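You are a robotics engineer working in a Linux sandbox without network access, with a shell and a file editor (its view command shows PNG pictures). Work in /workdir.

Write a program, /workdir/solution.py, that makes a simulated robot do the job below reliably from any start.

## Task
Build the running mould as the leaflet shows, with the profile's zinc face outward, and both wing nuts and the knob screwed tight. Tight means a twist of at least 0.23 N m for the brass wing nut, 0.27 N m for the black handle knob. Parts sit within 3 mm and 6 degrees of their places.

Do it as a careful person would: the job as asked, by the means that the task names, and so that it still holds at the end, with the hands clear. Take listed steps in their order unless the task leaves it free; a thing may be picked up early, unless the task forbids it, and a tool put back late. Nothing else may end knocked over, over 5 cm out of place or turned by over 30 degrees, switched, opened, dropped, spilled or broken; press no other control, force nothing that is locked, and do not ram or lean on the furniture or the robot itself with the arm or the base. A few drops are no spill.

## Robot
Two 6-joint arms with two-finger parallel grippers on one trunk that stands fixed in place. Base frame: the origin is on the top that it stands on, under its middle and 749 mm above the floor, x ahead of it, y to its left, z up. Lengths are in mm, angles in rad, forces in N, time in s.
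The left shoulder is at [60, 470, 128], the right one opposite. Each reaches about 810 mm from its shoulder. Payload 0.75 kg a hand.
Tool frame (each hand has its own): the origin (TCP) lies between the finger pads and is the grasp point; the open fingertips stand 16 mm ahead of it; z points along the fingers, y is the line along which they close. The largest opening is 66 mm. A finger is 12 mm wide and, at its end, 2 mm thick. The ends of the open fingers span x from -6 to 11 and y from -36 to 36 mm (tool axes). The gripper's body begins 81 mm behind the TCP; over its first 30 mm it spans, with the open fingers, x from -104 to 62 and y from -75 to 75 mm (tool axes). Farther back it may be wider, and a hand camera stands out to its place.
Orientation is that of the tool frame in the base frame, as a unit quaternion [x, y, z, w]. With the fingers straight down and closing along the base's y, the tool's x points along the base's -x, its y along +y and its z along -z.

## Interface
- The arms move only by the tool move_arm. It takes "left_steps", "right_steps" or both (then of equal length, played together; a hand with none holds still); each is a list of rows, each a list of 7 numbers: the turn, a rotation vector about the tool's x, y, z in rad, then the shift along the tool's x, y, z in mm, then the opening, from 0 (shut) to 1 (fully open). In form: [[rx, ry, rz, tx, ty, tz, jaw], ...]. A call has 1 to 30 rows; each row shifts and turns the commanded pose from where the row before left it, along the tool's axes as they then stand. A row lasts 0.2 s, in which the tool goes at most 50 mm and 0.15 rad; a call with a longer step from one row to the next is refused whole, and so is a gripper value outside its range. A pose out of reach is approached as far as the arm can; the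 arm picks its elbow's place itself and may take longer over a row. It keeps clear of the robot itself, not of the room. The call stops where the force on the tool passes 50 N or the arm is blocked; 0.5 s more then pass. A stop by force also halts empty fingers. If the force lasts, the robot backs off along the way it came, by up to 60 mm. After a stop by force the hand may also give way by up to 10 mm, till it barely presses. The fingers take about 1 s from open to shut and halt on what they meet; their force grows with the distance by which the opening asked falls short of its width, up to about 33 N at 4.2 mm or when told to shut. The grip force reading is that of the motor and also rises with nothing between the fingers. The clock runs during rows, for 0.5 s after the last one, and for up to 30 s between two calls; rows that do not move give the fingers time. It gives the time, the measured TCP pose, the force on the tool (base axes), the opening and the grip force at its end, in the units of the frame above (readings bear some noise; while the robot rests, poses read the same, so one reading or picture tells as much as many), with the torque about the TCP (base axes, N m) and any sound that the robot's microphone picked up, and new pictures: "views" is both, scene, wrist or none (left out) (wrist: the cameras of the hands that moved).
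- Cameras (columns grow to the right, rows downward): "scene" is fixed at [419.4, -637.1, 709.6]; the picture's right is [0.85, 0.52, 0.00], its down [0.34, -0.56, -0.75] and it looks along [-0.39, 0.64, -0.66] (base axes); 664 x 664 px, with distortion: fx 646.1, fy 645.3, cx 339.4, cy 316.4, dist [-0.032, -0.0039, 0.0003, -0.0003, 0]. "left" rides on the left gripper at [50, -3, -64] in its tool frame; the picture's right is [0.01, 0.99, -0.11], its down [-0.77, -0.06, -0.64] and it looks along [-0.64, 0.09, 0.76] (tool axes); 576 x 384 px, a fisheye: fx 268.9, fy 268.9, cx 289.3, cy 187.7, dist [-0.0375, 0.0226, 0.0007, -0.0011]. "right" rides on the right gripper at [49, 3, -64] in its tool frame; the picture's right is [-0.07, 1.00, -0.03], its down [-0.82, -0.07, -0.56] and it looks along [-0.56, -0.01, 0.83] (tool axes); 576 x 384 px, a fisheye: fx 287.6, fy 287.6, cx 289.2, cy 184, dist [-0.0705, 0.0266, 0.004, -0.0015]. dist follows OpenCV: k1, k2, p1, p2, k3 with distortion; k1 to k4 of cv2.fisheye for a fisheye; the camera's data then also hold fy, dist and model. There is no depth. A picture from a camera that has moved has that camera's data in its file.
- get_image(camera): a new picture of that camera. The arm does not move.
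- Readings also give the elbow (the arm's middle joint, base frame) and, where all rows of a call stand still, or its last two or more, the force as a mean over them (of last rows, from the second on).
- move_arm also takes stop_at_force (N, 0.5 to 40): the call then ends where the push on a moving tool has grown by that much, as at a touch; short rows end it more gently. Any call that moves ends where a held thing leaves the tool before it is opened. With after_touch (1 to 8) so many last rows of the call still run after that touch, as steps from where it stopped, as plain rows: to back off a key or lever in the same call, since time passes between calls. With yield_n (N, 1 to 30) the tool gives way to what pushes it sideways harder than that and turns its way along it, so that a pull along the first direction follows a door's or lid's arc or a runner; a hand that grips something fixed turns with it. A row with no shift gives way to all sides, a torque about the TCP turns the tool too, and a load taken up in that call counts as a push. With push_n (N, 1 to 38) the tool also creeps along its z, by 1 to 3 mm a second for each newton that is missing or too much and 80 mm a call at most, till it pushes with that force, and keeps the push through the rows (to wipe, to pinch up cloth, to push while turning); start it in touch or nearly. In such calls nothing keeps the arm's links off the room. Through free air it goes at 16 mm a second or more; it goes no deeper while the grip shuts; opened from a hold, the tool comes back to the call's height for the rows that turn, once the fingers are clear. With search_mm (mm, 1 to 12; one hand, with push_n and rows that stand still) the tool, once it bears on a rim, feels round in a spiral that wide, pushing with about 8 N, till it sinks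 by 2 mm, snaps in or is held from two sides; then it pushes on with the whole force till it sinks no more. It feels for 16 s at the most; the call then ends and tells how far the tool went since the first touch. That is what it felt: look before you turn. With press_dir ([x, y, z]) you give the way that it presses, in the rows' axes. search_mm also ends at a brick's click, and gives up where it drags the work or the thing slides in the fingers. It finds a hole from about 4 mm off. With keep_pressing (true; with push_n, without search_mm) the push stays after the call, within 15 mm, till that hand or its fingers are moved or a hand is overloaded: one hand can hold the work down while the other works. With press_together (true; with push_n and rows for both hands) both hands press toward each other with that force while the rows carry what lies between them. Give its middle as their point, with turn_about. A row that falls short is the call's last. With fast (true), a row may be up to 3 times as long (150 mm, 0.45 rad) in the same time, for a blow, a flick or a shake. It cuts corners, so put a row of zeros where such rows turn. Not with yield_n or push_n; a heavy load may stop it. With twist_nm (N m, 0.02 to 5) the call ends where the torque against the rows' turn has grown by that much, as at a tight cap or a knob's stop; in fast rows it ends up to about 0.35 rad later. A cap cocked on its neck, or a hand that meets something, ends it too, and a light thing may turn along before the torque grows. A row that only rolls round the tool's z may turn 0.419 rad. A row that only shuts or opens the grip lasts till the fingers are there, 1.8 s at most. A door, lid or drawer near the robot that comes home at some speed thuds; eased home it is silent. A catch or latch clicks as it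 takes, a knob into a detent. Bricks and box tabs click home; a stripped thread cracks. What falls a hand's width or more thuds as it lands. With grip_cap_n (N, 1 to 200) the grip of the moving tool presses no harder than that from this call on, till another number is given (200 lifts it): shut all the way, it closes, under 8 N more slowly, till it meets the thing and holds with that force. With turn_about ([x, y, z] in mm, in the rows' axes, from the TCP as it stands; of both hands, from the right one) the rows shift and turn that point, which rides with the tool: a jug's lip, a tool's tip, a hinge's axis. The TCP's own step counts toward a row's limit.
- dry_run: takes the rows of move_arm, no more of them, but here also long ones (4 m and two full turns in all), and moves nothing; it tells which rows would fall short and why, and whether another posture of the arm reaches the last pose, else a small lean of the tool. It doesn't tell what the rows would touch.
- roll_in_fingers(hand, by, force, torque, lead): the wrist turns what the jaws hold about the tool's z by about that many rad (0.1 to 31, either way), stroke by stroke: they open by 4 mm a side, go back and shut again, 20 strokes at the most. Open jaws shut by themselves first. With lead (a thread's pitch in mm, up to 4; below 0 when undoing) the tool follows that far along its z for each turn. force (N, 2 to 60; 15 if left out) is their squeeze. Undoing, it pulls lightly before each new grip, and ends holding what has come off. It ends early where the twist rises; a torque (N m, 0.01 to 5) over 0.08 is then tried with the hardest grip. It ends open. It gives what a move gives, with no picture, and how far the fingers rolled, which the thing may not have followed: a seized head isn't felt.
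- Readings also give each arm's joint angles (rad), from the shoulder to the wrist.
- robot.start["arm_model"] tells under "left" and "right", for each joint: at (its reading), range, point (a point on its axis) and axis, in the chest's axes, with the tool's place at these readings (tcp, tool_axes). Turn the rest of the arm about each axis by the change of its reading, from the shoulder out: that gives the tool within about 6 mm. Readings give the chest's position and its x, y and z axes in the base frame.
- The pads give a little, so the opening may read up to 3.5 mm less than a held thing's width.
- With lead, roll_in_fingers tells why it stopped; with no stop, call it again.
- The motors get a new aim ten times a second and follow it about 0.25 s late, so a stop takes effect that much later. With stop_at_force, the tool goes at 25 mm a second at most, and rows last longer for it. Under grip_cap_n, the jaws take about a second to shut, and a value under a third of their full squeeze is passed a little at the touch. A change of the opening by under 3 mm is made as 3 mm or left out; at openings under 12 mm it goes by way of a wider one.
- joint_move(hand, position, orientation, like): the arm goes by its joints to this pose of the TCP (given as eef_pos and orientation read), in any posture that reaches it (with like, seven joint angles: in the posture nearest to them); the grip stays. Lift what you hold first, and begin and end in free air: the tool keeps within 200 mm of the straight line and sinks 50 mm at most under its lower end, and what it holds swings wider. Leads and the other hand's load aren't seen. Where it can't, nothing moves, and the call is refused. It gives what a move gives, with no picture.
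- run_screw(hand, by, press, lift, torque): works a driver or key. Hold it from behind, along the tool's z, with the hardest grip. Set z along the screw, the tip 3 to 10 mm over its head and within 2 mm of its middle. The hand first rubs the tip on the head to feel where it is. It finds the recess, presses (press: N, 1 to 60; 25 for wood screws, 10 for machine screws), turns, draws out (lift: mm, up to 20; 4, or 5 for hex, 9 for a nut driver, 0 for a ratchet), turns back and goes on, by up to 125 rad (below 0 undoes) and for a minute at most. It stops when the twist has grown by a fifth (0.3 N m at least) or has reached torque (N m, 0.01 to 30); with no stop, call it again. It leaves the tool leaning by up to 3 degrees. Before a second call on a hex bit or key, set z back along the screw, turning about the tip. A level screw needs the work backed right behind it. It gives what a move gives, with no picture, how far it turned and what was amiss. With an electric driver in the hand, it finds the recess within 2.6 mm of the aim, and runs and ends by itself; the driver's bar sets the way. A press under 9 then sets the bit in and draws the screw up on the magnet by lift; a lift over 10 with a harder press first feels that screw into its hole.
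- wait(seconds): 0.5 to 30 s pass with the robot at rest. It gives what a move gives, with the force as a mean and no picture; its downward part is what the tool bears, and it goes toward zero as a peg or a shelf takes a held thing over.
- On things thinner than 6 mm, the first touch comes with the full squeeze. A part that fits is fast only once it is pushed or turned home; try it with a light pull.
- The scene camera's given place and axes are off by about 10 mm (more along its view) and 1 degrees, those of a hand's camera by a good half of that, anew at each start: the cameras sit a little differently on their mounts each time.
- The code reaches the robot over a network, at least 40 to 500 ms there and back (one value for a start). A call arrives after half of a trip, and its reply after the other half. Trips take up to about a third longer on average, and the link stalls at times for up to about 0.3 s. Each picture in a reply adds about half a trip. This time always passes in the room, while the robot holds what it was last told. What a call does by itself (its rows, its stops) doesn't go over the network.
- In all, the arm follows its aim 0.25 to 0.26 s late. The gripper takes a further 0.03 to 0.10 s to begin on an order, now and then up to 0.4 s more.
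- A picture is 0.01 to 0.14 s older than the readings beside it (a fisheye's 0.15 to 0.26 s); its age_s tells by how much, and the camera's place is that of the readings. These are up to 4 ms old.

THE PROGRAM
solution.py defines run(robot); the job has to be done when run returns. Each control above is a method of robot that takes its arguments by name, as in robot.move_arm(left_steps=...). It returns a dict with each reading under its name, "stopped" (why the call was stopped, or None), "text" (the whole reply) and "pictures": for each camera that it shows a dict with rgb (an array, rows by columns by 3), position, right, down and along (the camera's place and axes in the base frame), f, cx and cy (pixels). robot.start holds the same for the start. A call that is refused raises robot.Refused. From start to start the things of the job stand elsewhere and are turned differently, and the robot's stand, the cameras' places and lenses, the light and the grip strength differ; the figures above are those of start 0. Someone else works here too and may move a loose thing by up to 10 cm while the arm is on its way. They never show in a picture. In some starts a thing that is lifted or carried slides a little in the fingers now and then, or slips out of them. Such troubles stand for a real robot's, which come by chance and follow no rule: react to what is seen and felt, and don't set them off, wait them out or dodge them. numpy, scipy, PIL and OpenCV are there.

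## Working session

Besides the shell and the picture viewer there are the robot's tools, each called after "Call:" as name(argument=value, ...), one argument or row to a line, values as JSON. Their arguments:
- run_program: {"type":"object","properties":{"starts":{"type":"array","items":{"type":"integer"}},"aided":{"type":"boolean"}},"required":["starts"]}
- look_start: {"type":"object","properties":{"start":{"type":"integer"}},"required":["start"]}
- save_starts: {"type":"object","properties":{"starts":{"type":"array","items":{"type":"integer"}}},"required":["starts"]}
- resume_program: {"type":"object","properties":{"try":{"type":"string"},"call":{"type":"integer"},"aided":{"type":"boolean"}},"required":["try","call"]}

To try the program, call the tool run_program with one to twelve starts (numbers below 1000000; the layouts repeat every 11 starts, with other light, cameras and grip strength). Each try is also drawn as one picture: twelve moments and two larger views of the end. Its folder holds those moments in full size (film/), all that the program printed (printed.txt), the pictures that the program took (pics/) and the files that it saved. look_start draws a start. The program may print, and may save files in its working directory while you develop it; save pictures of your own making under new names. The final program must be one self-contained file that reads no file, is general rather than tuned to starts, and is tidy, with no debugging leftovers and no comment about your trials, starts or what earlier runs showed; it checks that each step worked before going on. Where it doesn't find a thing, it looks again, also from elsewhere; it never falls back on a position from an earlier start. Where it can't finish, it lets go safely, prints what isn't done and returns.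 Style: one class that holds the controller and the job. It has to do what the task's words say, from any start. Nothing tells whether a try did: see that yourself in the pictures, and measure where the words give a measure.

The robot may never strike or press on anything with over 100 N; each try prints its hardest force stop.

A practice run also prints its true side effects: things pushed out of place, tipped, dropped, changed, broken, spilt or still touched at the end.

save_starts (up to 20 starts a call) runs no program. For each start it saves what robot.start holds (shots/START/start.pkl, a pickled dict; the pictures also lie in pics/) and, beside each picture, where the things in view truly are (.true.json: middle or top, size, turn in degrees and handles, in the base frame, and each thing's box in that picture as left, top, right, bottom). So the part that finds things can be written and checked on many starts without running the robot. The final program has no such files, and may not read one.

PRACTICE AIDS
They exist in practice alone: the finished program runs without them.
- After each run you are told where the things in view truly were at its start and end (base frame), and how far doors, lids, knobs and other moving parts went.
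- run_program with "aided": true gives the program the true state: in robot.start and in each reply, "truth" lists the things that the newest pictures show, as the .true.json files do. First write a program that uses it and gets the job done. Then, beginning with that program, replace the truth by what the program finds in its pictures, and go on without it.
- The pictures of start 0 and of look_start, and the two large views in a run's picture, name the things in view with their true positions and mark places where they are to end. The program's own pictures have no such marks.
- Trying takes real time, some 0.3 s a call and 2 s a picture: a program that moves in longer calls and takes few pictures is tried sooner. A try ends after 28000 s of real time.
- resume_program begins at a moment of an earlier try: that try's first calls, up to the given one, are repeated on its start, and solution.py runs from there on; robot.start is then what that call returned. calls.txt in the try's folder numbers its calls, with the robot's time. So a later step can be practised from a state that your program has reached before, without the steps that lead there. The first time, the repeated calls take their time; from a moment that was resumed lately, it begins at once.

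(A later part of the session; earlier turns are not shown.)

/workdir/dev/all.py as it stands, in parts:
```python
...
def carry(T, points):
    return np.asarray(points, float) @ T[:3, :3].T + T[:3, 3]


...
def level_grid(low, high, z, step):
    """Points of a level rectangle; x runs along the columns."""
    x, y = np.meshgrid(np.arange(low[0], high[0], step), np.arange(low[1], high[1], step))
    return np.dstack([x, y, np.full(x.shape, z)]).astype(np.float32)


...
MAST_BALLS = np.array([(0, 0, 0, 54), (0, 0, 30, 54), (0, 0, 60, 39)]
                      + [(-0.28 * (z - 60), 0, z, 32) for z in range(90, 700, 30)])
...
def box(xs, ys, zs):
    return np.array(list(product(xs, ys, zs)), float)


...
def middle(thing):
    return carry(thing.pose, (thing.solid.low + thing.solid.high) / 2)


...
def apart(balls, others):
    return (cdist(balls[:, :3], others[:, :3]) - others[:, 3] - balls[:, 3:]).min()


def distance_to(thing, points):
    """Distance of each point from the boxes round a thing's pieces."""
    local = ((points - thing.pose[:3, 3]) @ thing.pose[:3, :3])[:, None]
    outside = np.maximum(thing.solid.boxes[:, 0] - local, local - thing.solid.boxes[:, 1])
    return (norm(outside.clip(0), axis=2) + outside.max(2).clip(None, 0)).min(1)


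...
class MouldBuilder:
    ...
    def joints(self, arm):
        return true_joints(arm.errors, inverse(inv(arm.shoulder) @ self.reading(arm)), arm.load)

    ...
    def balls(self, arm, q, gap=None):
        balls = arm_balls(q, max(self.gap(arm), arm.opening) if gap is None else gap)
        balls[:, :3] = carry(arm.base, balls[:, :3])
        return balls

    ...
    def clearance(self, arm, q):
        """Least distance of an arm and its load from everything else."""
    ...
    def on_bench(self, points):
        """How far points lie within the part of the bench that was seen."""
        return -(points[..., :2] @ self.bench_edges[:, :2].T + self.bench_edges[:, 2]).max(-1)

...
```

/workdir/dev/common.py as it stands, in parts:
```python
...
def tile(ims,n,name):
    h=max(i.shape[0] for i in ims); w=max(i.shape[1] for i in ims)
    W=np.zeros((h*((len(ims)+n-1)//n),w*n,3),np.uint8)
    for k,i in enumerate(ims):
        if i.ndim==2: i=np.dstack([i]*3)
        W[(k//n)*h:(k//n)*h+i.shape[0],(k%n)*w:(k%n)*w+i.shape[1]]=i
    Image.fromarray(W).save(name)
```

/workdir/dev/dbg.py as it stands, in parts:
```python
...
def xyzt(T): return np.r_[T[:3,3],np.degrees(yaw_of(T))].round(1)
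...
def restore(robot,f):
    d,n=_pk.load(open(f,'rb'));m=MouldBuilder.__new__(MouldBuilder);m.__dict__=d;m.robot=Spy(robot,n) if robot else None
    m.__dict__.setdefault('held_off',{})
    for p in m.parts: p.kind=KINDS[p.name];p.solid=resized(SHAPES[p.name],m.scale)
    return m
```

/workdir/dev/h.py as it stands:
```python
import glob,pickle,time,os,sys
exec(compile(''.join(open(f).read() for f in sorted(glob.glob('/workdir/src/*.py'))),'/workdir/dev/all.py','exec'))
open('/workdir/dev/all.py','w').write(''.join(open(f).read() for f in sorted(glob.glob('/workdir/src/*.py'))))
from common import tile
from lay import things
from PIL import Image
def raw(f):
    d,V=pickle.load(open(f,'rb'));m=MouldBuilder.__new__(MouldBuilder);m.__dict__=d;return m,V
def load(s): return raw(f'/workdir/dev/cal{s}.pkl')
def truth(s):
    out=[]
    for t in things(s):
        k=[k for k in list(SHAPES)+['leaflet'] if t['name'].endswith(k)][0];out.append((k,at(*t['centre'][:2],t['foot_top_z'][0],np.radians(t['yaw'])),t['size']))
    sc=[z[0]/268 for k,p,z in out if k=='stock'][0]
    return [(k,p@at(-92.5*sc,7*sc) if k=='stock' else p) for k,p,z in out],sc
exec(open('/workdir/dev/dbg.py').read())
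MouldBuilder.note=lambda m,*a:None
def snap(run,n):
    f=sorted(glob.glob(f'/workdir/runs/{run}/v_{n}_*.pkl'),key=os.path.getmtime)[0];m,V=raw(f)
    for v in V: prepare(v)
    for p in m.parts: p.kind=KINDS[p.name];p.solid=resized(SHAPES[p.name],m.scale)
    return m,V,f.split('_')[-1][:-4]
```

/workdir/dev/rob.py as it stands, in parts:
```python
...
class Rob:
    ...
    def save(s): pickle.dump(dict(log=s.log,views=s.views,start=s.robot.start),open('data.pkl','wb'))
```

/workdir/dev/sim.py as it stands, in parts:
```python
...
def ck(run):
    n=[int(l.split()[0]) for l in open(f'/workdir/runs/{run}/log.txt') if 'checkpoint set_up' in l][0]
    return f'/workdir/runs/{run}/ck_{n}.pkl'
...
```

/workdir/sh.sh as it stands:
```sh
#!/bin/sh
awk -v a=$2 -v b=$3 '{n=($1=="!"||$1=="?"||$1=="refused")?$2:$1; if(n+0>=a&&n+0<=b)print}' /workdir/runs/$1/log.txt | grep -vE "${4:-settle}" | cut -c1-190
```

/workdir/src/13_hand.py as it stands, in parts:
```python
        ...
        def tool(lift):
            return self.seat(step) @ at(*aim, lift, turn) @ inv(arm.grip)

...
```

View /workdir/runs/038_start62/film.png

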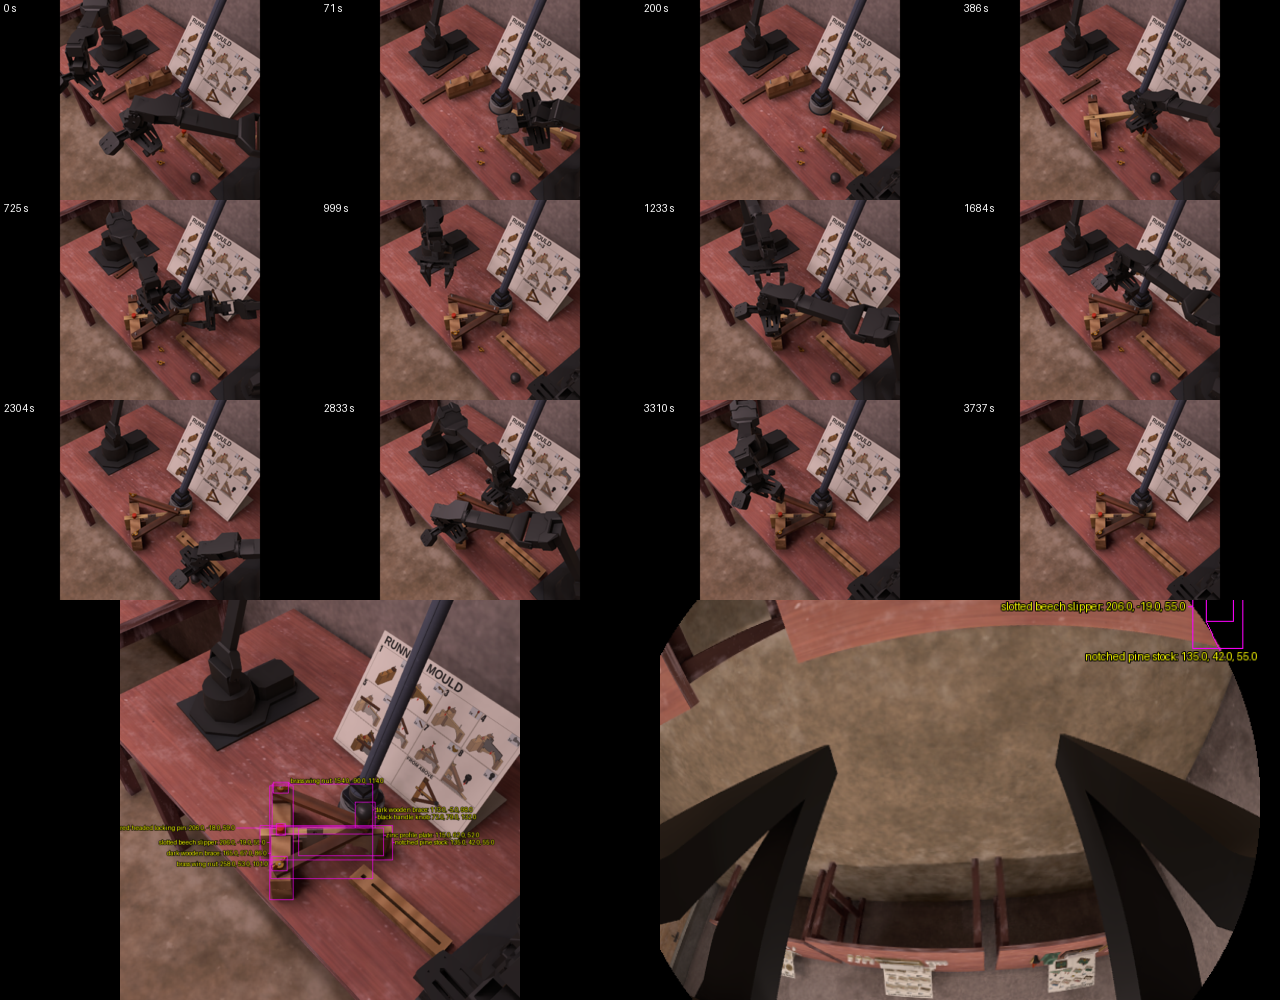

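```bash
cd /workdir && for d in runs/037_start* runs/038_start*; do grep -E ' tight (3[0-9]|2[0-9])' $d/log.txt | sed -E "s/^ *[0-9]+ tight/${d#runs/}/; s/\] \[.*/]/; s/\[0.0 0.0 /[/"; done | cut -c1-260; echo; for d in runs/038_start*; do grep -E ' tight (1[0-9])' $d/log.txt | sed -E "s/^ *[0-9]+ tight/${d#runs/}/; s/\] \[.*/]/; s/\[0.0 0.0 /[/"; done | cut -c1-200
```

```text
037_start44 37.20 0.13 [-1.5 0.9 2.4 2.4 2.5 2.3 2.8 2.6 2.8 2.7 3.5 3.3 3.0 3.2 3.5 3.5 3.5 3.7 4.2 3.8 4.0 3.7 3.9 4.1 4.2 4.3 4.6 4.4 4.5 4.6 4.7 4.9 4.6 4.7 5.0 5.0]
037_start45 34.00 0.13 [-1.1 0.7 3.2 3.3 3.0 3.4 3.4 3.5 3.4 3.1 3.2 3.3 3.4 3.8 4.1 3.5 3.7 3.7 4.0 4.1 3.9 4.2 4.3 4.5 4.4 4.3 4.4 4.3 4.6 4.8 5.1 4.9]
037_start46 35.70 0.16 [-2.2 0.3 2.7 2.8 2.7 2.6 3.1 2.9 2.8 3.3 2.7 3.3 3.5 3.5 3.6 3.4 3.8 3.7 3.5 4.2 4.0 3.7 3.9 3.9 4.8 4.0 4.4 4.4 4.5 5.0 4.6 4.8 4.8 4.8 4.9 4.7 5.4 5.2]
037_start47 34.20 0.16 [-1.5 0.5 2.6 2.7 3.1 3.3 3.3 4.1 4.3 4.2 4.8 5.0 5.6]
037_start48 33.10 0.14 [-1.3 2.1 2.9 2.8 3.1 3.3 3.0 3.1 2.9 3.0 3.5 3.0 3.3 3.2 3.2 3.9 3.6 3.2 4.1 3.4 3.9 4.2 4.2 4.1 4.2 4.3 4.1 4.2 4.4 4.6 4.7 5.0 4.8 5.0 5.0]
037_start50 36.50 0.12 [-1.1 0.8 3.0 2.7 3.4 3.4 3.8 4.2 4.6 4.4 4.7 4.7 5.5 5.4]
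037_start51 35.10 0.15 [1.3 2.4 2.6 2.3 2.7 3.0 3.1 3.3 3.1 3.2 2.9 3.6 3.1 3.5 3.4 3.5 3.5 3.6 3.6 3.4 4.1 4.0 2.9 4.3 3.6 4.3 4.3 4.1 4.4 3.8 4.1 3.7 2.6 2.8 2.8 3.7 4.3 4.6 4.6 4.6 4.6 4.6 4.4 5.1 4.9]
037_start52 33.70 0.14 [-1.3 0.6 2.7 3.0 3.1 2.9 3.3 3.4 3.1 3.0 3.5 3.6 3.5 3.7 3.7 3.9 4.0 3.3 4.0 4.3 3.7 4.4 4.6 4.4 4.5 4.7 4.8 4.7 4.9 4.6 4.9 5.0]
037_start53 35.00 0.17 [-2.0 0.5 2.8 2.9 3.0 3.1 3.0 2.9 2.8 3.2 2.8 3.4 3.3 3.4 3.5 3.7 3.8 3.5 4.0 4.5 4.1 3.7 4.1 4.0 4.4 4.4 4.5 4.7 4.7 4.7 4.5 4.8 4.8 4.8 5.3 5.1]
037_start54 35.10 0.14 [-1.5 2.7 3.5 3.4 3.9 3.8 3.7 4.7 4.7 5.3 5.6]
038_start55 36.80 0.13 [-1.1 2.9 3.7 3.2 3.8 3.5 3.4 3.7 3.8 4.3 4.2 3.9 4.0 4.6 4.4 4.6 4.4 4.4 4.5 4.4 5.1 5.2]
038_start56 34.00 0.12 [-0.7 1.4 2.6 2.7 2.6 2.8 2.8 3.0 3.2 3.4 3.2 3.3 3.3 3.2 3.8 3.5 3.5 4.0 3.6 3.5 4.1 3.7 4.0 4.3 3.9 3.9 4.2 4.4 4.5 4.2 4.7 4.6 4.8 4.6 4.9 4.6 4.7 5.3 4.9]
038_start57 35.40 0.14 [-1.3 2.8 2.1 2.2 3.3 3.1 3.2 3.6 3.3 3.1 3.6 3.4 3.3 3.6 3.5 3.9 3.7 3.3 3.8 3.4 4.0 4.0 4.1 3.9 4.6 4.7 4.3 4.2 4.4 4.5 4.8 5.0 4.8 4.8 4.8 5.2 5.3]
038_start58 34.30 0.13 [-0.7 2.6 3.1 2.9 2.7 2.6 3.0 3.1 3.1 3.0 3.1 3.4 3.1 3.0 3.3 3.4 3.3 3.9 3.3 3.8 3.9 3.9 4.0 4.1 3.8 4.3 4.4 4.1 4.4 4.7 4.4 4.3 4.4 4.5 5.2 4.7 4.8]
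038_start59 33.00 0.14 [-1.1 0.8 3.0 3.3 3.2 3.9 3.8 4.4 4.5 5.1 4.1 4.5 3.1 2.6 2.8 3.6 4.2 4.0 5.0 5.1]
038_start60 32.90 0.16 [-1.5 2.4 2.2 1.9 2.2 2.6 2.3 2.8 2.8 2.8 2.6 2.9 3.0 2.9 3.0 3.2 3.1 3.3 3.1 3.4 3.5 3.5 3.6 3.9 3.8 3.5 4.1 4.1 4.1 4.1 3.8 4.0 4.2 4.3 4.2 4.4 4.5 4.6 4.3 4.4 4.7 5.2 5.0]
038_start61 36.70 0.12 [-0.8 2.1 2.4 2.4 3.0 2.7 2.4 2.8 2.8 2.8 3.3 2.9 3.4 3.2 3.4 3.5 3.5 3.5 3.8 3.8 4.0 4.3 4.4 4.3 4.6 4.0 4.3 4.6 4.7 4.7 4.8 5.1 5.3]
038_start63 34.00 0.12 [-1.4 3.2 3.1 2.9 3.1 3.1 3.2 3.4 3.2 3.6 3.4 3.9 3.8 3.7 3.8 3.9 3.8 3.6 4.1 4.0 4.3 3.9 4.4 4.4 4.4 4.5 4.8 4.6 4.9 5.0]
038_start64 34.80 0.18 [-1.7 0.5 2.6 2.8 3.1 2.8 2.9 3.3 2.9 3.5 3.0 3.6 3.3 3.5 3.6 3.6 4.2 3.9 2.4 4.3 4.1 3.8 4.2 4.1 4.8 4.7 4.6 3.7 4.6 4.4 4.6 5.0 5.0]
038_start65 35.00 0.16 [-1.1 2.4 2.8 2.8 3.1 3.1 3.8 3.8 4.5 4.8 5.3 5.5]

038_start55 15.80 0.12 [3.5 4.5 4.2]
038_start55 15.80 0.14 [2.8 4.2 4.2]
038_start56 14.40 0.18 [2.6 3.8 4.0 3.9 4.5 4.4]
038_start56 14.40 0.14 [2.8 3.3 3.5 3.3 3.5 4.4 4.6]
038_start57 15.40 0.16 [2.2 4.0 4.2 4.0 4.7 4.8]
038_start57 15.40 0.17 [1.9 4.0 3.9 3.9 4.1 4.9 4.6]
038_start58 16.50 0.15 [0.8 3.7 3.8 3.7 3.8 4.0 4.9 4.6]
038_start58 14.50 0.14 [3.4 4.7 4.2]
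038_start59 14.40 0.11 [3.9 3.7 4.2 4.2]
038_start59 14.10 0.14 [1.6 3.6 4.3 4.8]
038_start60 13.90 0.12 [2.4 3.6 3.9 3.9 4.1 4.6]
038_start60 13.90 0.12 [2.9 3.5 3.6 3.9 4.5 4.6]
038_start61 16.10 0.11 [3.8 3.7 4.4 4.3]
038_start61 16.10 0.11 [3.1 3.2 3.4 3.4 3.9 4.1 4.5 5.2]
038_start62 15.10 0.14 [3.1 3.9 3.9 3.7 4.7 4.8]
038_start62 15.10 0.12 [2.8 4.5 4.4]
038_start62 15.10 0.13 [3.0 4.0 4.1 4.3 4.4]
038_start62 15.10 0.09 [3.2 4.3 4.3]
038_start63 14.70 0.11 [3.0 4.6 4.3]
038_start63 14.60 0.15 [2.4 3.7 3.6 3.4 3.9 4.1 4.4 4.8]
038_start63 14.60 0.14 [3.3 3.6 4.0 4.3 4.7]
038_start64 15.00 0.10 [2.9 4.1 4.2 3.9 4.6 5.1]
038_start64 15.00 0.15 [-0.1 3.8 3.3 3.9 4.1 4.4 4.7]
038_start65 15.20 0.16 [2.5 3.7 4.4 3.9 4.3 4.7]
038_start65 15.20 0.14 [2.8 4.2 4.2]
038_start65 14.90 0.12 [3.6 4.3 4.8]
```

```bash
cd /workdir/dev; python3 - <<'EOF'
from h import *
m=restore(None,'/workdir/runs/038_start63/ck_566.pkl')
a=m.arms[1];print(m.reply['text'][:1500]);q=m.joints(a);print(q,a.q,m.clearance(a,q),m.clearance(a,a.q))
B=m.balls(a,q);print('mast',apart(B,MAST_BALLS),'other',apart(B,m.balls(m.arms[0],m.arms[0].q)))
for t in m.fixtures+m.parts: print(getattr(t,'name','fix'),(distance_to(t,B[:-4,:3])-B[:-4,3]).min().round())
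EOF
```

```text
t: 691.1
left_eef_pos: [60.8, 221.8, 109.5]
left_orientation: [0.551, 0.834, 0.003, -0.009]
left_ft_force: [0.8, -1.6, 0.4]
left_ft_torque: [0.12, -0.01, -0.05]
left_finger_gap: 4.3
left_grip_force: 33.2
left_joint angles: [1.559, -0.269, 0.0, 2.265, 0.012, 1.161, 0.386]
left_elbow: [60.0, 492.2, 433.1]
right_eef_pos: [-401.3, -294.9, 629.7]
right_orientation: [-0.468, 0.452, 0.694, -0.307]
right_ft_force: [1.7, 0.0, 4.3]
right_ft_torque: [0.29, -0.14, 0.17]
right_finger_gap: 64.8
right_grip_force: 0.0
right_joint angles: [2.772, -0.037, 0.0, 1.007, 0.045, 0.449, 1.145]
right_elbow: [14.9, -451.8, 430.1]
right joints allow a turn about the tool's z of: [1.92, -4.189]
chest position: [-0.1, 0.0, 128.2]
chest axes: [[1.0, -0.0003, -0.0001], [0.0003, 1.0, 0.0001], [0.0001, -0.0001, 1.0]]
stops so far: 1, the hardest at 61 N
stopped in row 17 (right hand): the force on the tool passed its limit at 61 N (the readings are from after the stop); the commanded pose is now the measured one
[ 2.78 -0.03  1.01  0.    0.46  1.12] [ 2.75 -0.01  1.04  0.06  0.42  1.12] 60 60
mast 212.04837106753405 other 522.6937570168726
fix 834.0
fix 221.0
fix 218.0
brace 390.0
brace 413.0
slipper 514.0
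stock 421.0
block 640.0
pin 544.0
plate 625.0
knob 814.0
nut 715.0
nut 683.0
```

```bash
cd /workdir/dev; cat > hull.py <<'EOF'
from syn import *
W=np.full((3*330,4*400,3),255,np.uint8)
for s in range(11):
    o=np.array([200+400*(s%4),180+330*(s//4)]);px=lambda p:(o-.28*np.array(p)[...,1::-1]).astype(np.int32)
    for run,c in((f'037_start{44+s}',(255,0,255)),(f'038_start{55+s}',(0,160,0))):
        m=restore(None,ck(run))
        g=level_grid((-500,-700),(620,700),0,3).reshape(-1,3);g=px(g[abs(m.on_bench(g))<2]);W[g[:,1],g[:,0]]=c
        xs=np.arange(-500,700.);print(s,[xs[m.on_bench(np.c_[xs,0*xs+y])>0][[0,-1]] for y in(-150,0,150)],xyzt(m.fixtures[2].pose))
    for t in m.parts+m.fixtures:
        for b in t.solid.boxes: cv2.polylines(W,[cv2.convexHull(px(carry(t.pose,box(*b.T))))],True,(0,0,0))
    cv2.putText(W,str(s),o+[-190,-150],0,.8,(0,0,0))
Image.fromarray(W).save('a.png')
tile([np.array(Image.open(f'/workdir/runs/038_start{55+s}/film/00_0s.png').convert('RGB').resize((400,400))) for s in range(11)],4,'b.png')
EOF
python3 hull.py
```

```text
0 [array([-210.,  299.]), array([-235.,  289.]), array([-260.,  280.])] [-170.  -180.    -8.6   90. ]
0 [array([-206.,  284.]), array([-247.,  279.]), array([-277.,  273.])] [-170. -180.   -9.   90.]
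1 [array([-345.,  272.]), array([-359.,  282.]), array([-313.,  291.])] [-115.   140.    -5.2   96. ]
1 [array([-235.,  275.]), array([-227.,  289.]), array([-196.,  302.])] [-115.   130.    -5.3   96. ]
2 [array([-55., 418.]), array([-44., 402.]), array([-33., 383.])] [390.    0.   -2.2 -98. ]
2 [array([-169.,  431.]), array([-176.,  425.]), array([-182.,  415.])] [ 390.    10.    -1.6 -100. ]
3 [array([-197.,  315.]), array([-193.,  308.]), array([-190.,  298.])] [-170.   -40.    -2.1   96. ]
3 [array([-186.,  320.]), array([-167.,  310.]), array([-140.,  301.])] [-170.   -40.    -1.7   96. ]
4 [array([-104.,  491.]), array([-96., 521.]), array([-88., 502.])] [365.  220.   -2.2 -98. ]
4 [array([-151.,  486.]), array([-161.,  487.]), array([-172.,  482.])] [365.  225.   -1.9 -98. ]
5 [array([-249.,  280.]), array([-240.,  278.]), array([-230.,  277.])] [-130.    20.    -4.2   90. ]
5 [array([-174.,  286.]), array([-176.,  283.]), array([-178.,  280.])] [-130.    35.    -4.6   90. ]
6 [array([-215.,  273.]), array([-206.,  276.]), array([-197.,  276.])] [-190.    10.    -4.7   86. ]
6 [array([-244.,  275.]), array([-220.,  284.]), array([-196.,  291.])] [-190.    20.    -4.6   86. ]
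7 [array([-215.,  299.]), array([-212.,  294.]), array([-209.,  283.])] [-100.   -10.    -5.4   92. ]
7 [array([-222.,  305.]), array([-223.,  295.]), array([-224.,  285.])] [-100.   -10.    -5.5   92. ]
8 [array([-189.,  277.]), array([-191.,  262.]), array([-183.,  246.])] [-185.    15.    -3.5  102. ]
8 [array([-163.,  285.]), array([-161.,  270.]), array([-152.,  255.])] [-320.   -75.    -3.6  156. ]
9 [array([-258.,  297.]), array([-255.,  281.]), array([-251.,  265.])] [-150.  -150.    -0.9   88. ]
9 [array([-267.,  293.]), array([-285.,  280.]), array([-285.,  265.])] [-150.  -145.    -0.9   88. ]
10 [array([-123.,  360.]), array([-111.,  367.]), array([-98., 374.])] [350.   25.   -0.4 -78. ]
10 [array([-111.,  412.]), array([-105.,  404.]), array([-100.,  396.])] [355.   15.   -0.6 -78. ]
```

View /workdir/dev/a.png

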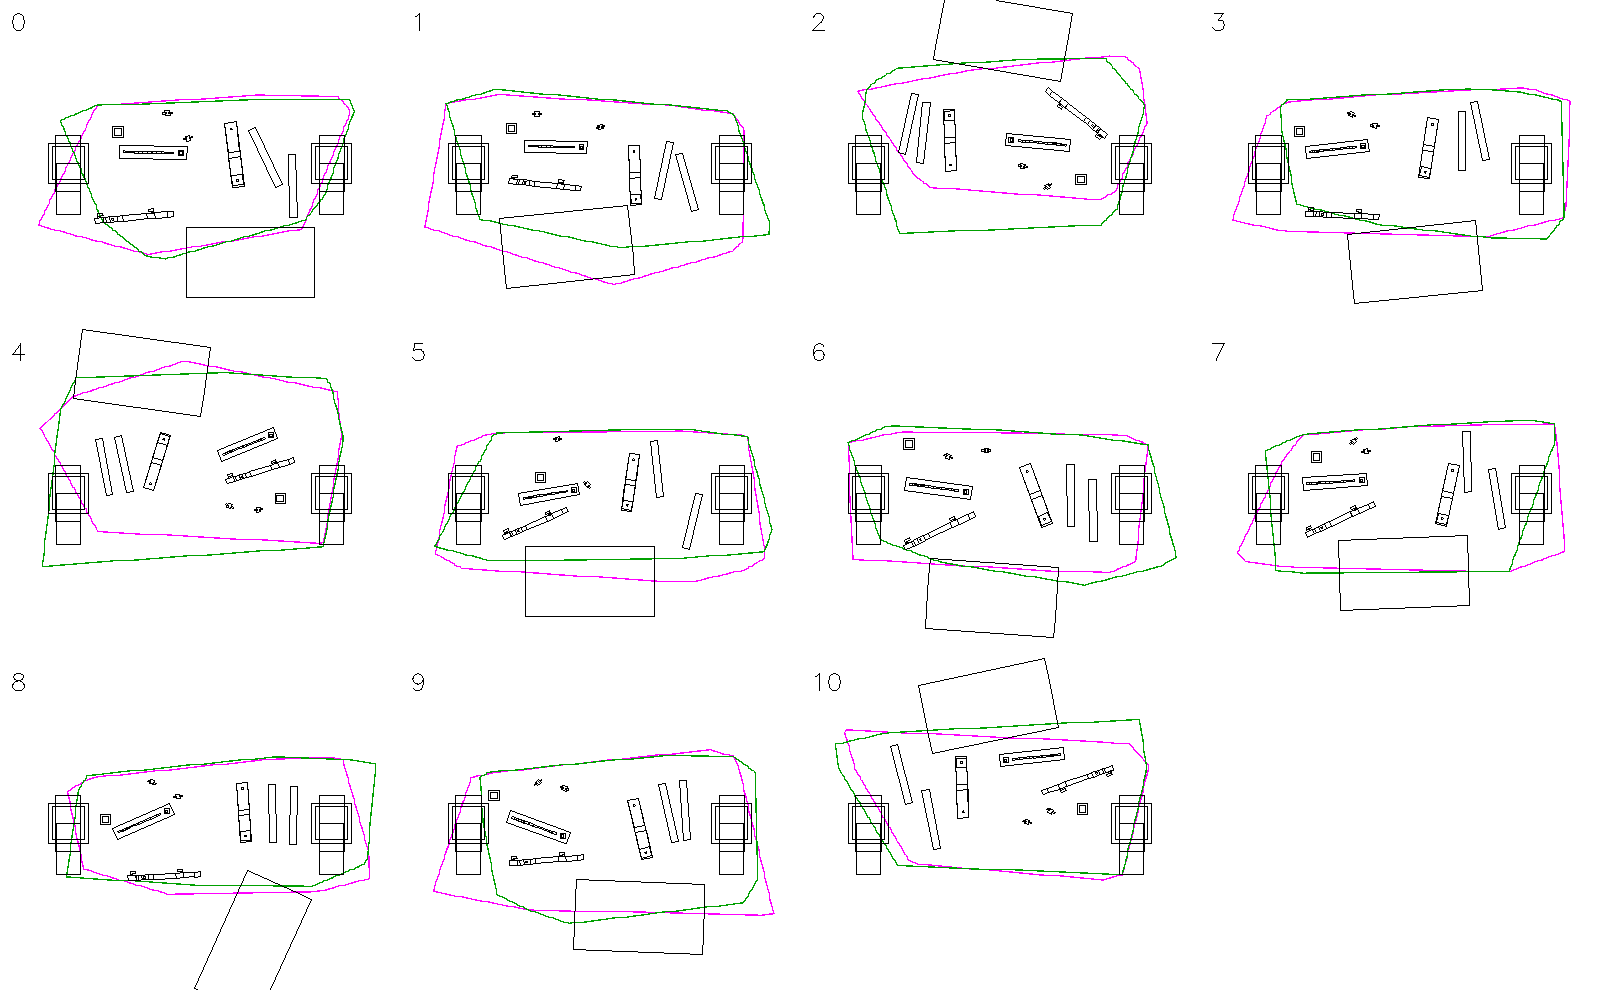

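View /workdir/dev/b.png

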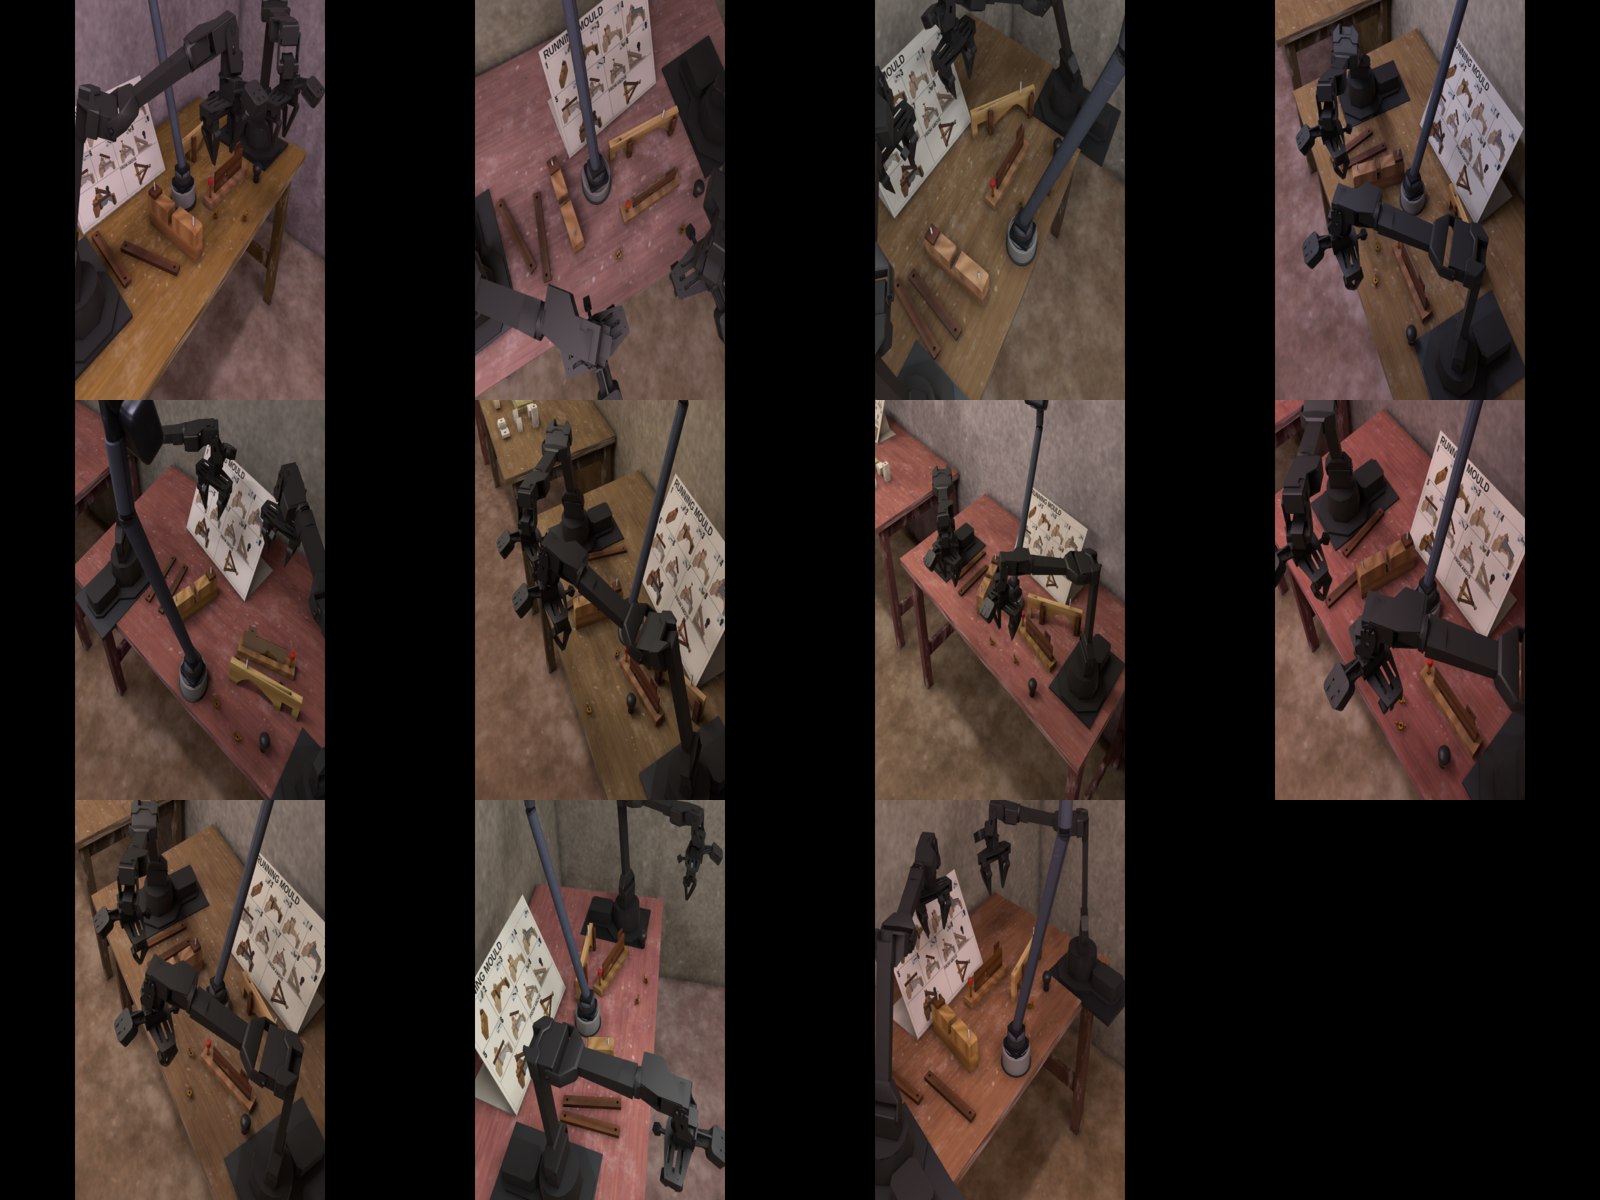

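```bash
cd /workdir; ./sh.sh 038_start60 955 976 'follow|checkp' | cut -c1-100; ./sh.sh 038_start60 977 1200 'follow|checkp|settle|lower|off' | cut -c1-100; echo; for r in 55 58; do grep -E 'line|^[0-9]' runs/038_start$r/err.txt | awk '{printf "%s ", $NF} END {print ""}'; done;  ./sh.sh 038_start55 715 1200 'checkp|settle|lower|off|follow slipper|follow brace 4' | cut -c1-100
```

```text
  957 skew [154.0 -0.4 -0.7 -81.2] [154.1 0.3 -0.4]
  963 settle [-0.7 0.2] [2.0 -0.2 4.0 1.7] 2.10
  967 settle [0.2 0.0] [1.5 -0.6 -0.3 1.8] 2.60
  969 lower [93.8 50.6 20.4] [0.4 3.2 4.0]
  970 lower [93.6 50.4 15.8] [-0.7 1.9 3.7]
  971 lower [93.6 50.4 10.7] [0.1 2.7 3.2]
  972 lower [93.8 51.2 5.7] [0.5 3.0 3.2]
  973 lower [93.6 51.2 4.2] [0.1 5.7 8.8]
  974 lower [93.8 51.4 4.1] [0.1 5.3 13.6]
  975 MISHAP the fingers don't get round the nut
  1003 relocated slipper [229.8 -16.0 -4.9 -149.3]
  1021 relocated nut [90.1 45.6 -4.5 43.5]
  1042 MISHAP the fingers don't get round the nut
  1068 relocated slipper [229.7 -15.9 -5.0 -149.3]
  1087 relocated nut [90.2 45.7 -4.5 44.4]
  1104 MISHAP the fingers don't get round the nut
  1131 relocated slipper [229.9 -16.1 -5.0 -149.3]
  1149 relocated nut [90.0 45.6 -4.5 43.4]
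  1170 grip 13.60 14.93 31.80
  1173 TRUE nut [90.0, 45.0, 45.0] yaw 44.00 tilt 0
  1173 sunk 4.17
  1173 take nut None right tilt 10.00 1.38
  1180 watcher True [168.6 23.6 -10.1]
  1182 TRUE nut [271.0, -89.0, 126.0] yaw -149.00 tilt 1
  1191 TRUE nut [271.0, -89.0, 113.0] yaw -149.00 tilt 0
  1200 rest True 2 [0.2 0.3 6.9]
  1200 screwing right 0.36 [-0.0 -104.1 75.9] 30.00

last): build advance g mount set_on fetch g drag sight last): build advance g mount set_on fetch g drag sight last): build advance g mount set_on fetch g drag sight last): build advance g mount set_on fetch g take straddle sight 
last): build advance g mount set_on fetch g take straddle sight 
  741 follow brace 1 1.32 [-0.9 0.5 -0.1 0.0 0.0 0.1]
  745 follow brace 1 1.51 [0.2 -0.2 -0.1 0.0 -0.0 0.0]
  753 dragged [-25.3 -270.8 7.2] [8.5 -28.4 34.1]
  759 follow brace 1 -0.01 [0.5 1.7 0.3 0.0 -0.0 0.6]
  759 follow brace 1 0.05 [-9.3 5.2 -0.2 -0.0 0.0 5.5]
  759 follow brace 1 0.07 [-11.1 13.3 0.2 -0.0 0.0 0.5]
  759 follow brace 1 0.43 [-25.7 -26.5 -0.3 0.1 -0.0 -2.1]
  759 follow brace 1 0.23 [-3.9 -27.3 -1.5 0.1 -0.0 -2.1]
  759 MISHAP the brace isn't where it should be
  782 relocated slipper [229.6 -15.6 -9.3 -150.0]
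  798 find brace True [-21.9 -329.8 -9.7 1.5]
  798 relocated brace [-21.9 -329.8 -9.7 1.5]
  922 follow brace 1 1.19 [-0.3 0.2 -0.3 -0.0 0.0 0.0]
  926 follow brace 1 1.31 [0.0 0.2 -0.3 -0.0 0.0 0.0]
  933 dragged [-25.3 -268.8 7.2] [4.3 -20.0 25.3]
  939 follow brace 1 0.03 [0.3 -1.0 0.4 0.0 0.0 -0.9]
  939 follow brace 1 0.20 [1.0 -25.5 0.1 -0.0 -0.0 -1.3]
  939 follow brace 1 0.17 [-2.4 -19.8 -0.5 0.0 -0.0 2.8]
  939 follow brace 1 0.30 [-35.7 -24.8 0.5 -0.0 -0.0 -0.3]
  939 follow brace 1 0.33 [-25.7 -24.7 -0.5 0.0 -0.0 -1.3]
  939 MISHAP the brace isn't where it should be
  961 relocated slipper [229.6 -15.6 -9.2 -149.9]
  977 find brace True [-21.7 -328.6 -9.5 1.4]
  977 relocated brace [-21.7 -328.6 -9.5 1.4]
  1067 follow brace 1 1.30 [0.2 -0.1 -0.3 0.1 -0.0 0.1]
  1071 follow brace 1 1.31 [-0.2 -0.3 -0.5 0.0 -0.0 -0.0]
  1083 dragged [-51.7 -275.4 7.6] [4.1 -19.1 17.1]
  1089 TRUE brace [-25.0, -325.0, -3.0] yaw -178.00 tilt 0
  1089 follow brace 1 -0.01 [-0.4 -0.6 -0.4 -0.0 0.0 0.2]
  1089 follow brace 1 0.22 [0.7 -14.9 2.2 -0.0 -0.1 -1.7]
  1089 follow brace 1 0.07 [-1.1 -12.6 0.3 -0.0 0.0 -2.3]
  1089 follow brace 1 0.22 [-0.7 -16.5 0.2 -0.0 0.0 -1.8]
  1089 follow brace 1 0.15 [-33.5 -18.3 0.7 -0.0 0.0 4.8]
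  1089 MISHAP the brace isn't where it should be
  1112 relocated slipper [229.7 -15.7 -9.2 -150.0]
  1128 find brace True [-22.0 -324.1 -9.4 1.5]
  1128 relocated brace [-22.0 -324.1 -9.4 1.5]
  1145 follow brace 1 1.22 [0.3 0.2 -0.7 0.0 -0.2 -0.1]
  1149 follow brace 1 1.07 [0.2 -0.0 -0.8 0.0 -0.2 0.0]
  1159 grip 26.20 27.34 32.60
  1162 TRUE brace [-25.0, -326.0, 41.0] yaw -178.00 tilt 0
  1162 follow brace 1 0.69 [0.2 0.4 -0.5 0.1 0.1 -0.2]
  1162 follow brace 1 0.69 [0.2 0.4 -5.4 0.1 0.0 -0.3]
  1162 follow brace 1 0.56 [0.6 -0.7 -5.9 0.2 -1.8 -0.7]
  1162 follow brace 1 0.68 [0.0 0.0 -0.0 0.0 0.0 -0.0]
  1162 follow brace 1 0.68 [0.0 0.0 -0.0 0.0 0.0 -0.0]
  1162 follow brace 1 0.68 [0.0 0.0 -0.0 0.0 0.0 -0.0]
  1162 follow brace 1 0.68 [-0.0 0.0 -0.0 0.0 0.0 -0.0]
  1162 follow brace 1 0.68 [0.0 0.0 -0.0 0.0 0.0 -0.0]
  1162 sunk -0.46
  1162 take brace None right tilt 0.00 0.30
  1170 watcher True [-162.1 -174.9 -84.8]
  1172 TRUE brace [175.0, -100.0, 137.0] yaw 3.00 tilt 0
  1174 follow brace 2 1.00 [0.8 -0.0 0.0 0.2 0.2 0.1]
  1178 TRUE brace [175.0, -100.0, 130.0] yaw 3.00 tilt 1
  1180 TRUE brace [129.0, -21.0, 86.0] yaw -121.00 tilt 0
  1180 follow brace 2 1.08 [0.7 -0.1 -0.1 0.0 -0.1 -0.1]
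  1185 TRUE brace [175.0, -100.0, 117.0] yaw 3.00 tilt 1
  1187 follow brace 2 1.28 [0.9 0.0 -0.1 0.0 -0.0 0.0]
  1196 TRUE brace [175.0, -100.0, 99.0] yaw 3.00 tilt 0
  1198 follow brace 2 1.02 [1.0 0.1 -0.1 0.1 -0.1 -0.0]
```

```bash
cd /workdir; ./sh.sh 038_start60 1150 1182 'checkp' | cut -c1-100; grep -n -i 'aside\|off-centre\|offset\|holds=' src_ctx6/05_job.py src_ctx6/12_plan.py | head -20; grep -n -A28 'def straddle' src_ctx6/13_hand.py; cd dev; python3 - <<'EOF'
from h import *
for n in (975,1042,1104):
    m=restore(None,f'/workdir/runs/038_start60/ck_{n}.pkl');a=m.errand.arm;q=m.joints(a);B=m.balls(a,q)[:-4];T=m.tool(a)
    print(a.name,xyzt(T),T[:3,2],m.errand.cost,'tips',carry(T,[(-2,0,15.5),(9,0,15.5)])[:,2],m.bench,'mast',apart(B,MAST_BALLS).round(),[(t.name,(distance_to(t,B[:,:3])-B[:,3]).min().round(),(distance_to(t,B[:,:3])-B[:,3]).argmin()) for t in m.parts if (distance_to(t,B[:,:3])-B[:,3]).min()<30])
m,V,_=snap('038_start60',1173);print(middle(m.arms[1].held))
EOF
```

```text
  1156 follow nut 1 0.96 [0.3 0.9 -0.0 -0.0 0.0 0.8]
  1158 settle [-0.6 0.9] [1.7 2.1 -3.0 6.4] 3.90
  1160 follow nut 1 1.21 [-0.1 -0.1 0.4 0.0 -0.0 -0.5]
  1162 settle [-0.1 0.2] [1.2 0.3 2.3 3.3] 3.00
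  1164 lower [93.2 49.6 19.1] [-0.4 2.7 2.8]
  1165 lower [93.2 49.2 14.4] [0.0 0.2 2.7]
  1166 lower [93.3 49.3 9.7] [0.7 4.1 4.3]
  1167 lower [93.3 49.5 4.7] [0.1 2.7 3.3]
  1168 lower [93.5 50.0 3.7] [-0.1 11.0 11.0]
  1170 grip 13.60 14.93 31.80
  1173 TRUE nut [90.0, 45.0, 45.0] yaw 44.00 tilt 0
  1173 follow nut 1 0.87 [-0.1 0.3 0.4 -0.3 0.3 0.0]
  1173 follow nut 1 0.83 [0.5 0.1 -3.9 -0.7 0.2 -1.4]
  1173 follow nut 1 0.86 [-0.0 0.0 0.1 -0.2 0.2 -0.1]
  1173 sunk 4.17
  1173 take nut None right tilt 10.00 1.38
  1178 settle [0.3 0.0] [0.6 -1.2 -1.2 -0.1] 3.50
  1180 watcher True [168.6 23.6 -10.1]
  1182 TRUE nut [271.0, -89.0, 126.0] yaw -149.00 tilt 1
src_ctx6/05_job.py:8:def kind(rim, least, foot=0, guesses=(0,), width=0, mass=0, holds=(), spins=HALF_TURNS, tilts=TILTS, alike=(0,), beyond=0,
src_ctx6/05_job.py:20:    "brace": kind(BRACE, 0.55, width=26, mass=0.04, holds=[(x, 0, 1.5) for x in (0, 20, -20, 40, -40, 62, -62)], alike=HALF_TURNS,
src_ctx6/05_job.py:22:    "slipper": kind(TOP, 0.45, guesses=HALF_TURNS, width=40, mass=0.4, holds=[(0, 0, 34)],
src_ctx6/05_job.py:24:    "stock": kind(TOP, 0.45, guesses=HALF_TURNS, width=18, mass=0.15, holds=[(x, 0, 52) for x in (90, 78, 102)],
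src_ctx6/05_job.py:27:    "pin": kind(73.7, 0.5, foot=4, width=17.7, mass=0.01, holds=[(0, 0, 60)], spins=ANY_TURN, alike=ANY_TURN),
src_ctx6/05_job.py:28:    "plate": kind(80, 0.35, foot=4, width=5, mass=0.06, holds=[(-7, 0, 63)], keys=[(-82, 0, 0), (82, 0, 0)]),
src_ctx6/05_job.py:29:    "knob": kind(42, 0.45, width=38, mass=0.04, holds=[(0, 0, 42)], spins=ANY_TURN, alike=ANY_TURN, beyond=13, fork=-5.5),
src_ctx6/05_job.py:30:    "nut": kind(9, 0.3, guesses=ANY_TURN[:6], width=16, mass=0.02, holds=[(0, 0, 1)], alike=ANY_TURN, fork=2.5),
src_ctx6/05_job.py:33:BRACE_BACK = kind(BRACE, 0.55, width=54, holds=[(x, 0, BRACE) for x in (0, 25, -25, 48, -48, 68, -68)],
src_ctx6/05_job.py:58:def stage(name, kind, seat, hosts, entries, aside=0.0, release=0.0, twist=0.0):
src_ctx6/05_job.py:62:    heights over the seat at which it enters something; aside: how far toward a chamfer it is aimed; release: the
src_ctx6/05_job.py:69:         stage("profile plate", "plate", at(119.7, -12, 4), (1, 1), (81,), aside=-1, release=20),
src_ctx6/12_plan.py:110:    def plan_aside(self, part, step=None):
82:    def straddle(self, plan, parts, play=2 * SIDE_GAP):
83-        """Lowers the open fingers round a part that stands with these parts."""
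84-        arm, part = plan.arm, plan.part
85-        clear = at(z=min(38, part.solid.high[2] - carry(plan.grasp, (0, 0, TIPS))[2] + 8))
86-        arm.opening = OPEN
87-        self.approach(arm, clear @ part.pose @ plan.grasp)
88-        for tolerance in (1.5, 0.6):
89-            self.sight(arm, parts)
90-            self.settle(arm, clear @ part.pose @ plan.grasp, [(0, 0, TIPS)], tolerance)
91-        self.jaws(arm, self.scale * part.kind.width + play)
92-        if self.lower(arm, (part.pose @ plan.grasp)[2, 3], 6) > 4:
93-            raise RuntimeError(f"the fingers don't get round the {part.name}")
94-
95-    def shut_on(self, arm, part):
96-        self.jaws(arm, 0)
97-        self.note("grip", self.gap(arm), self.scale * part.kind.width, self.reply[arm.name + "_grip_force"])
98-        if not -5 < self.gap(arm) - self.scale * part.kind.width < 2:
99-            raise RuntimeError(f"the fingers don't hold the {part.name}")
100-
101-    def take(self, plan):
102-        """Picks a part up. One that slides down in the fingers is set back and taken deeper."""
103-        arm, part, parts = plan.arm, plan.part, self.company(plan.part)
104-        self.errand = plan
105-        self.park(self.other(arm))
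106-        self.straddle(plan, parts)
107-        plan.home = part.pose
108-        for attempt in range(4):
109-            self.shut_on(arm, part)
110-            slid = differ(inv(self.tool(arm)) @ part.pose @ plan.grasp, at()) * (1, 0, 1, 0, 1, 0)
right [  93.8   51.3   16.  -136.2] [-0.12 -0.12 -0.98] 0.37208447946180156 tips [0.38 2.29] -4.616568841572454 mast 17.0 [('brace', np.float64(9.0), np.int64(23)), ('slipper', np.float64(26.0), np.int64(28)), ('block', np.float64(7.0), np.int64(4)), ('nut', np.float64(14.0), np.int64(23)), ('nut', np.float64(4.0), np.int64(12))]
right [  93.    50.6   16.3 -135.9] [-0.13 -0.12 -0.98] 0.874198771615256 tips [0.68 2.59] -4.616568841572454 mast 17.0 [('brace', np.float64(9.0), np.int64(23)), ('slipper', np.float64(26.0), np.int64(28)), ('block', np.float64(7.0), np.int64(4)), ('nut', np.float64(15.0), np.int64(23)), ('nut', np.float64(4.0), np.int64(11))]
left [  95.6   51.2   16.9 -136.5] [-0.12 -0.12 -0.99] 1.1986201609449885 tips [1.32 3.18] -4.616568841572454 mast 19.0 [('brace', np.float64(8.0), np.int64(20)), ('slipper', np.float64(26.0), np.int64(28)), ('block', np.float64(7.0), np.int64(4)), ('nut', np.float64(14.0), np.int64(23)), ('nut', np.float64(4.0), np.int64(0))]
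[89.49 46.12 45.04]
```

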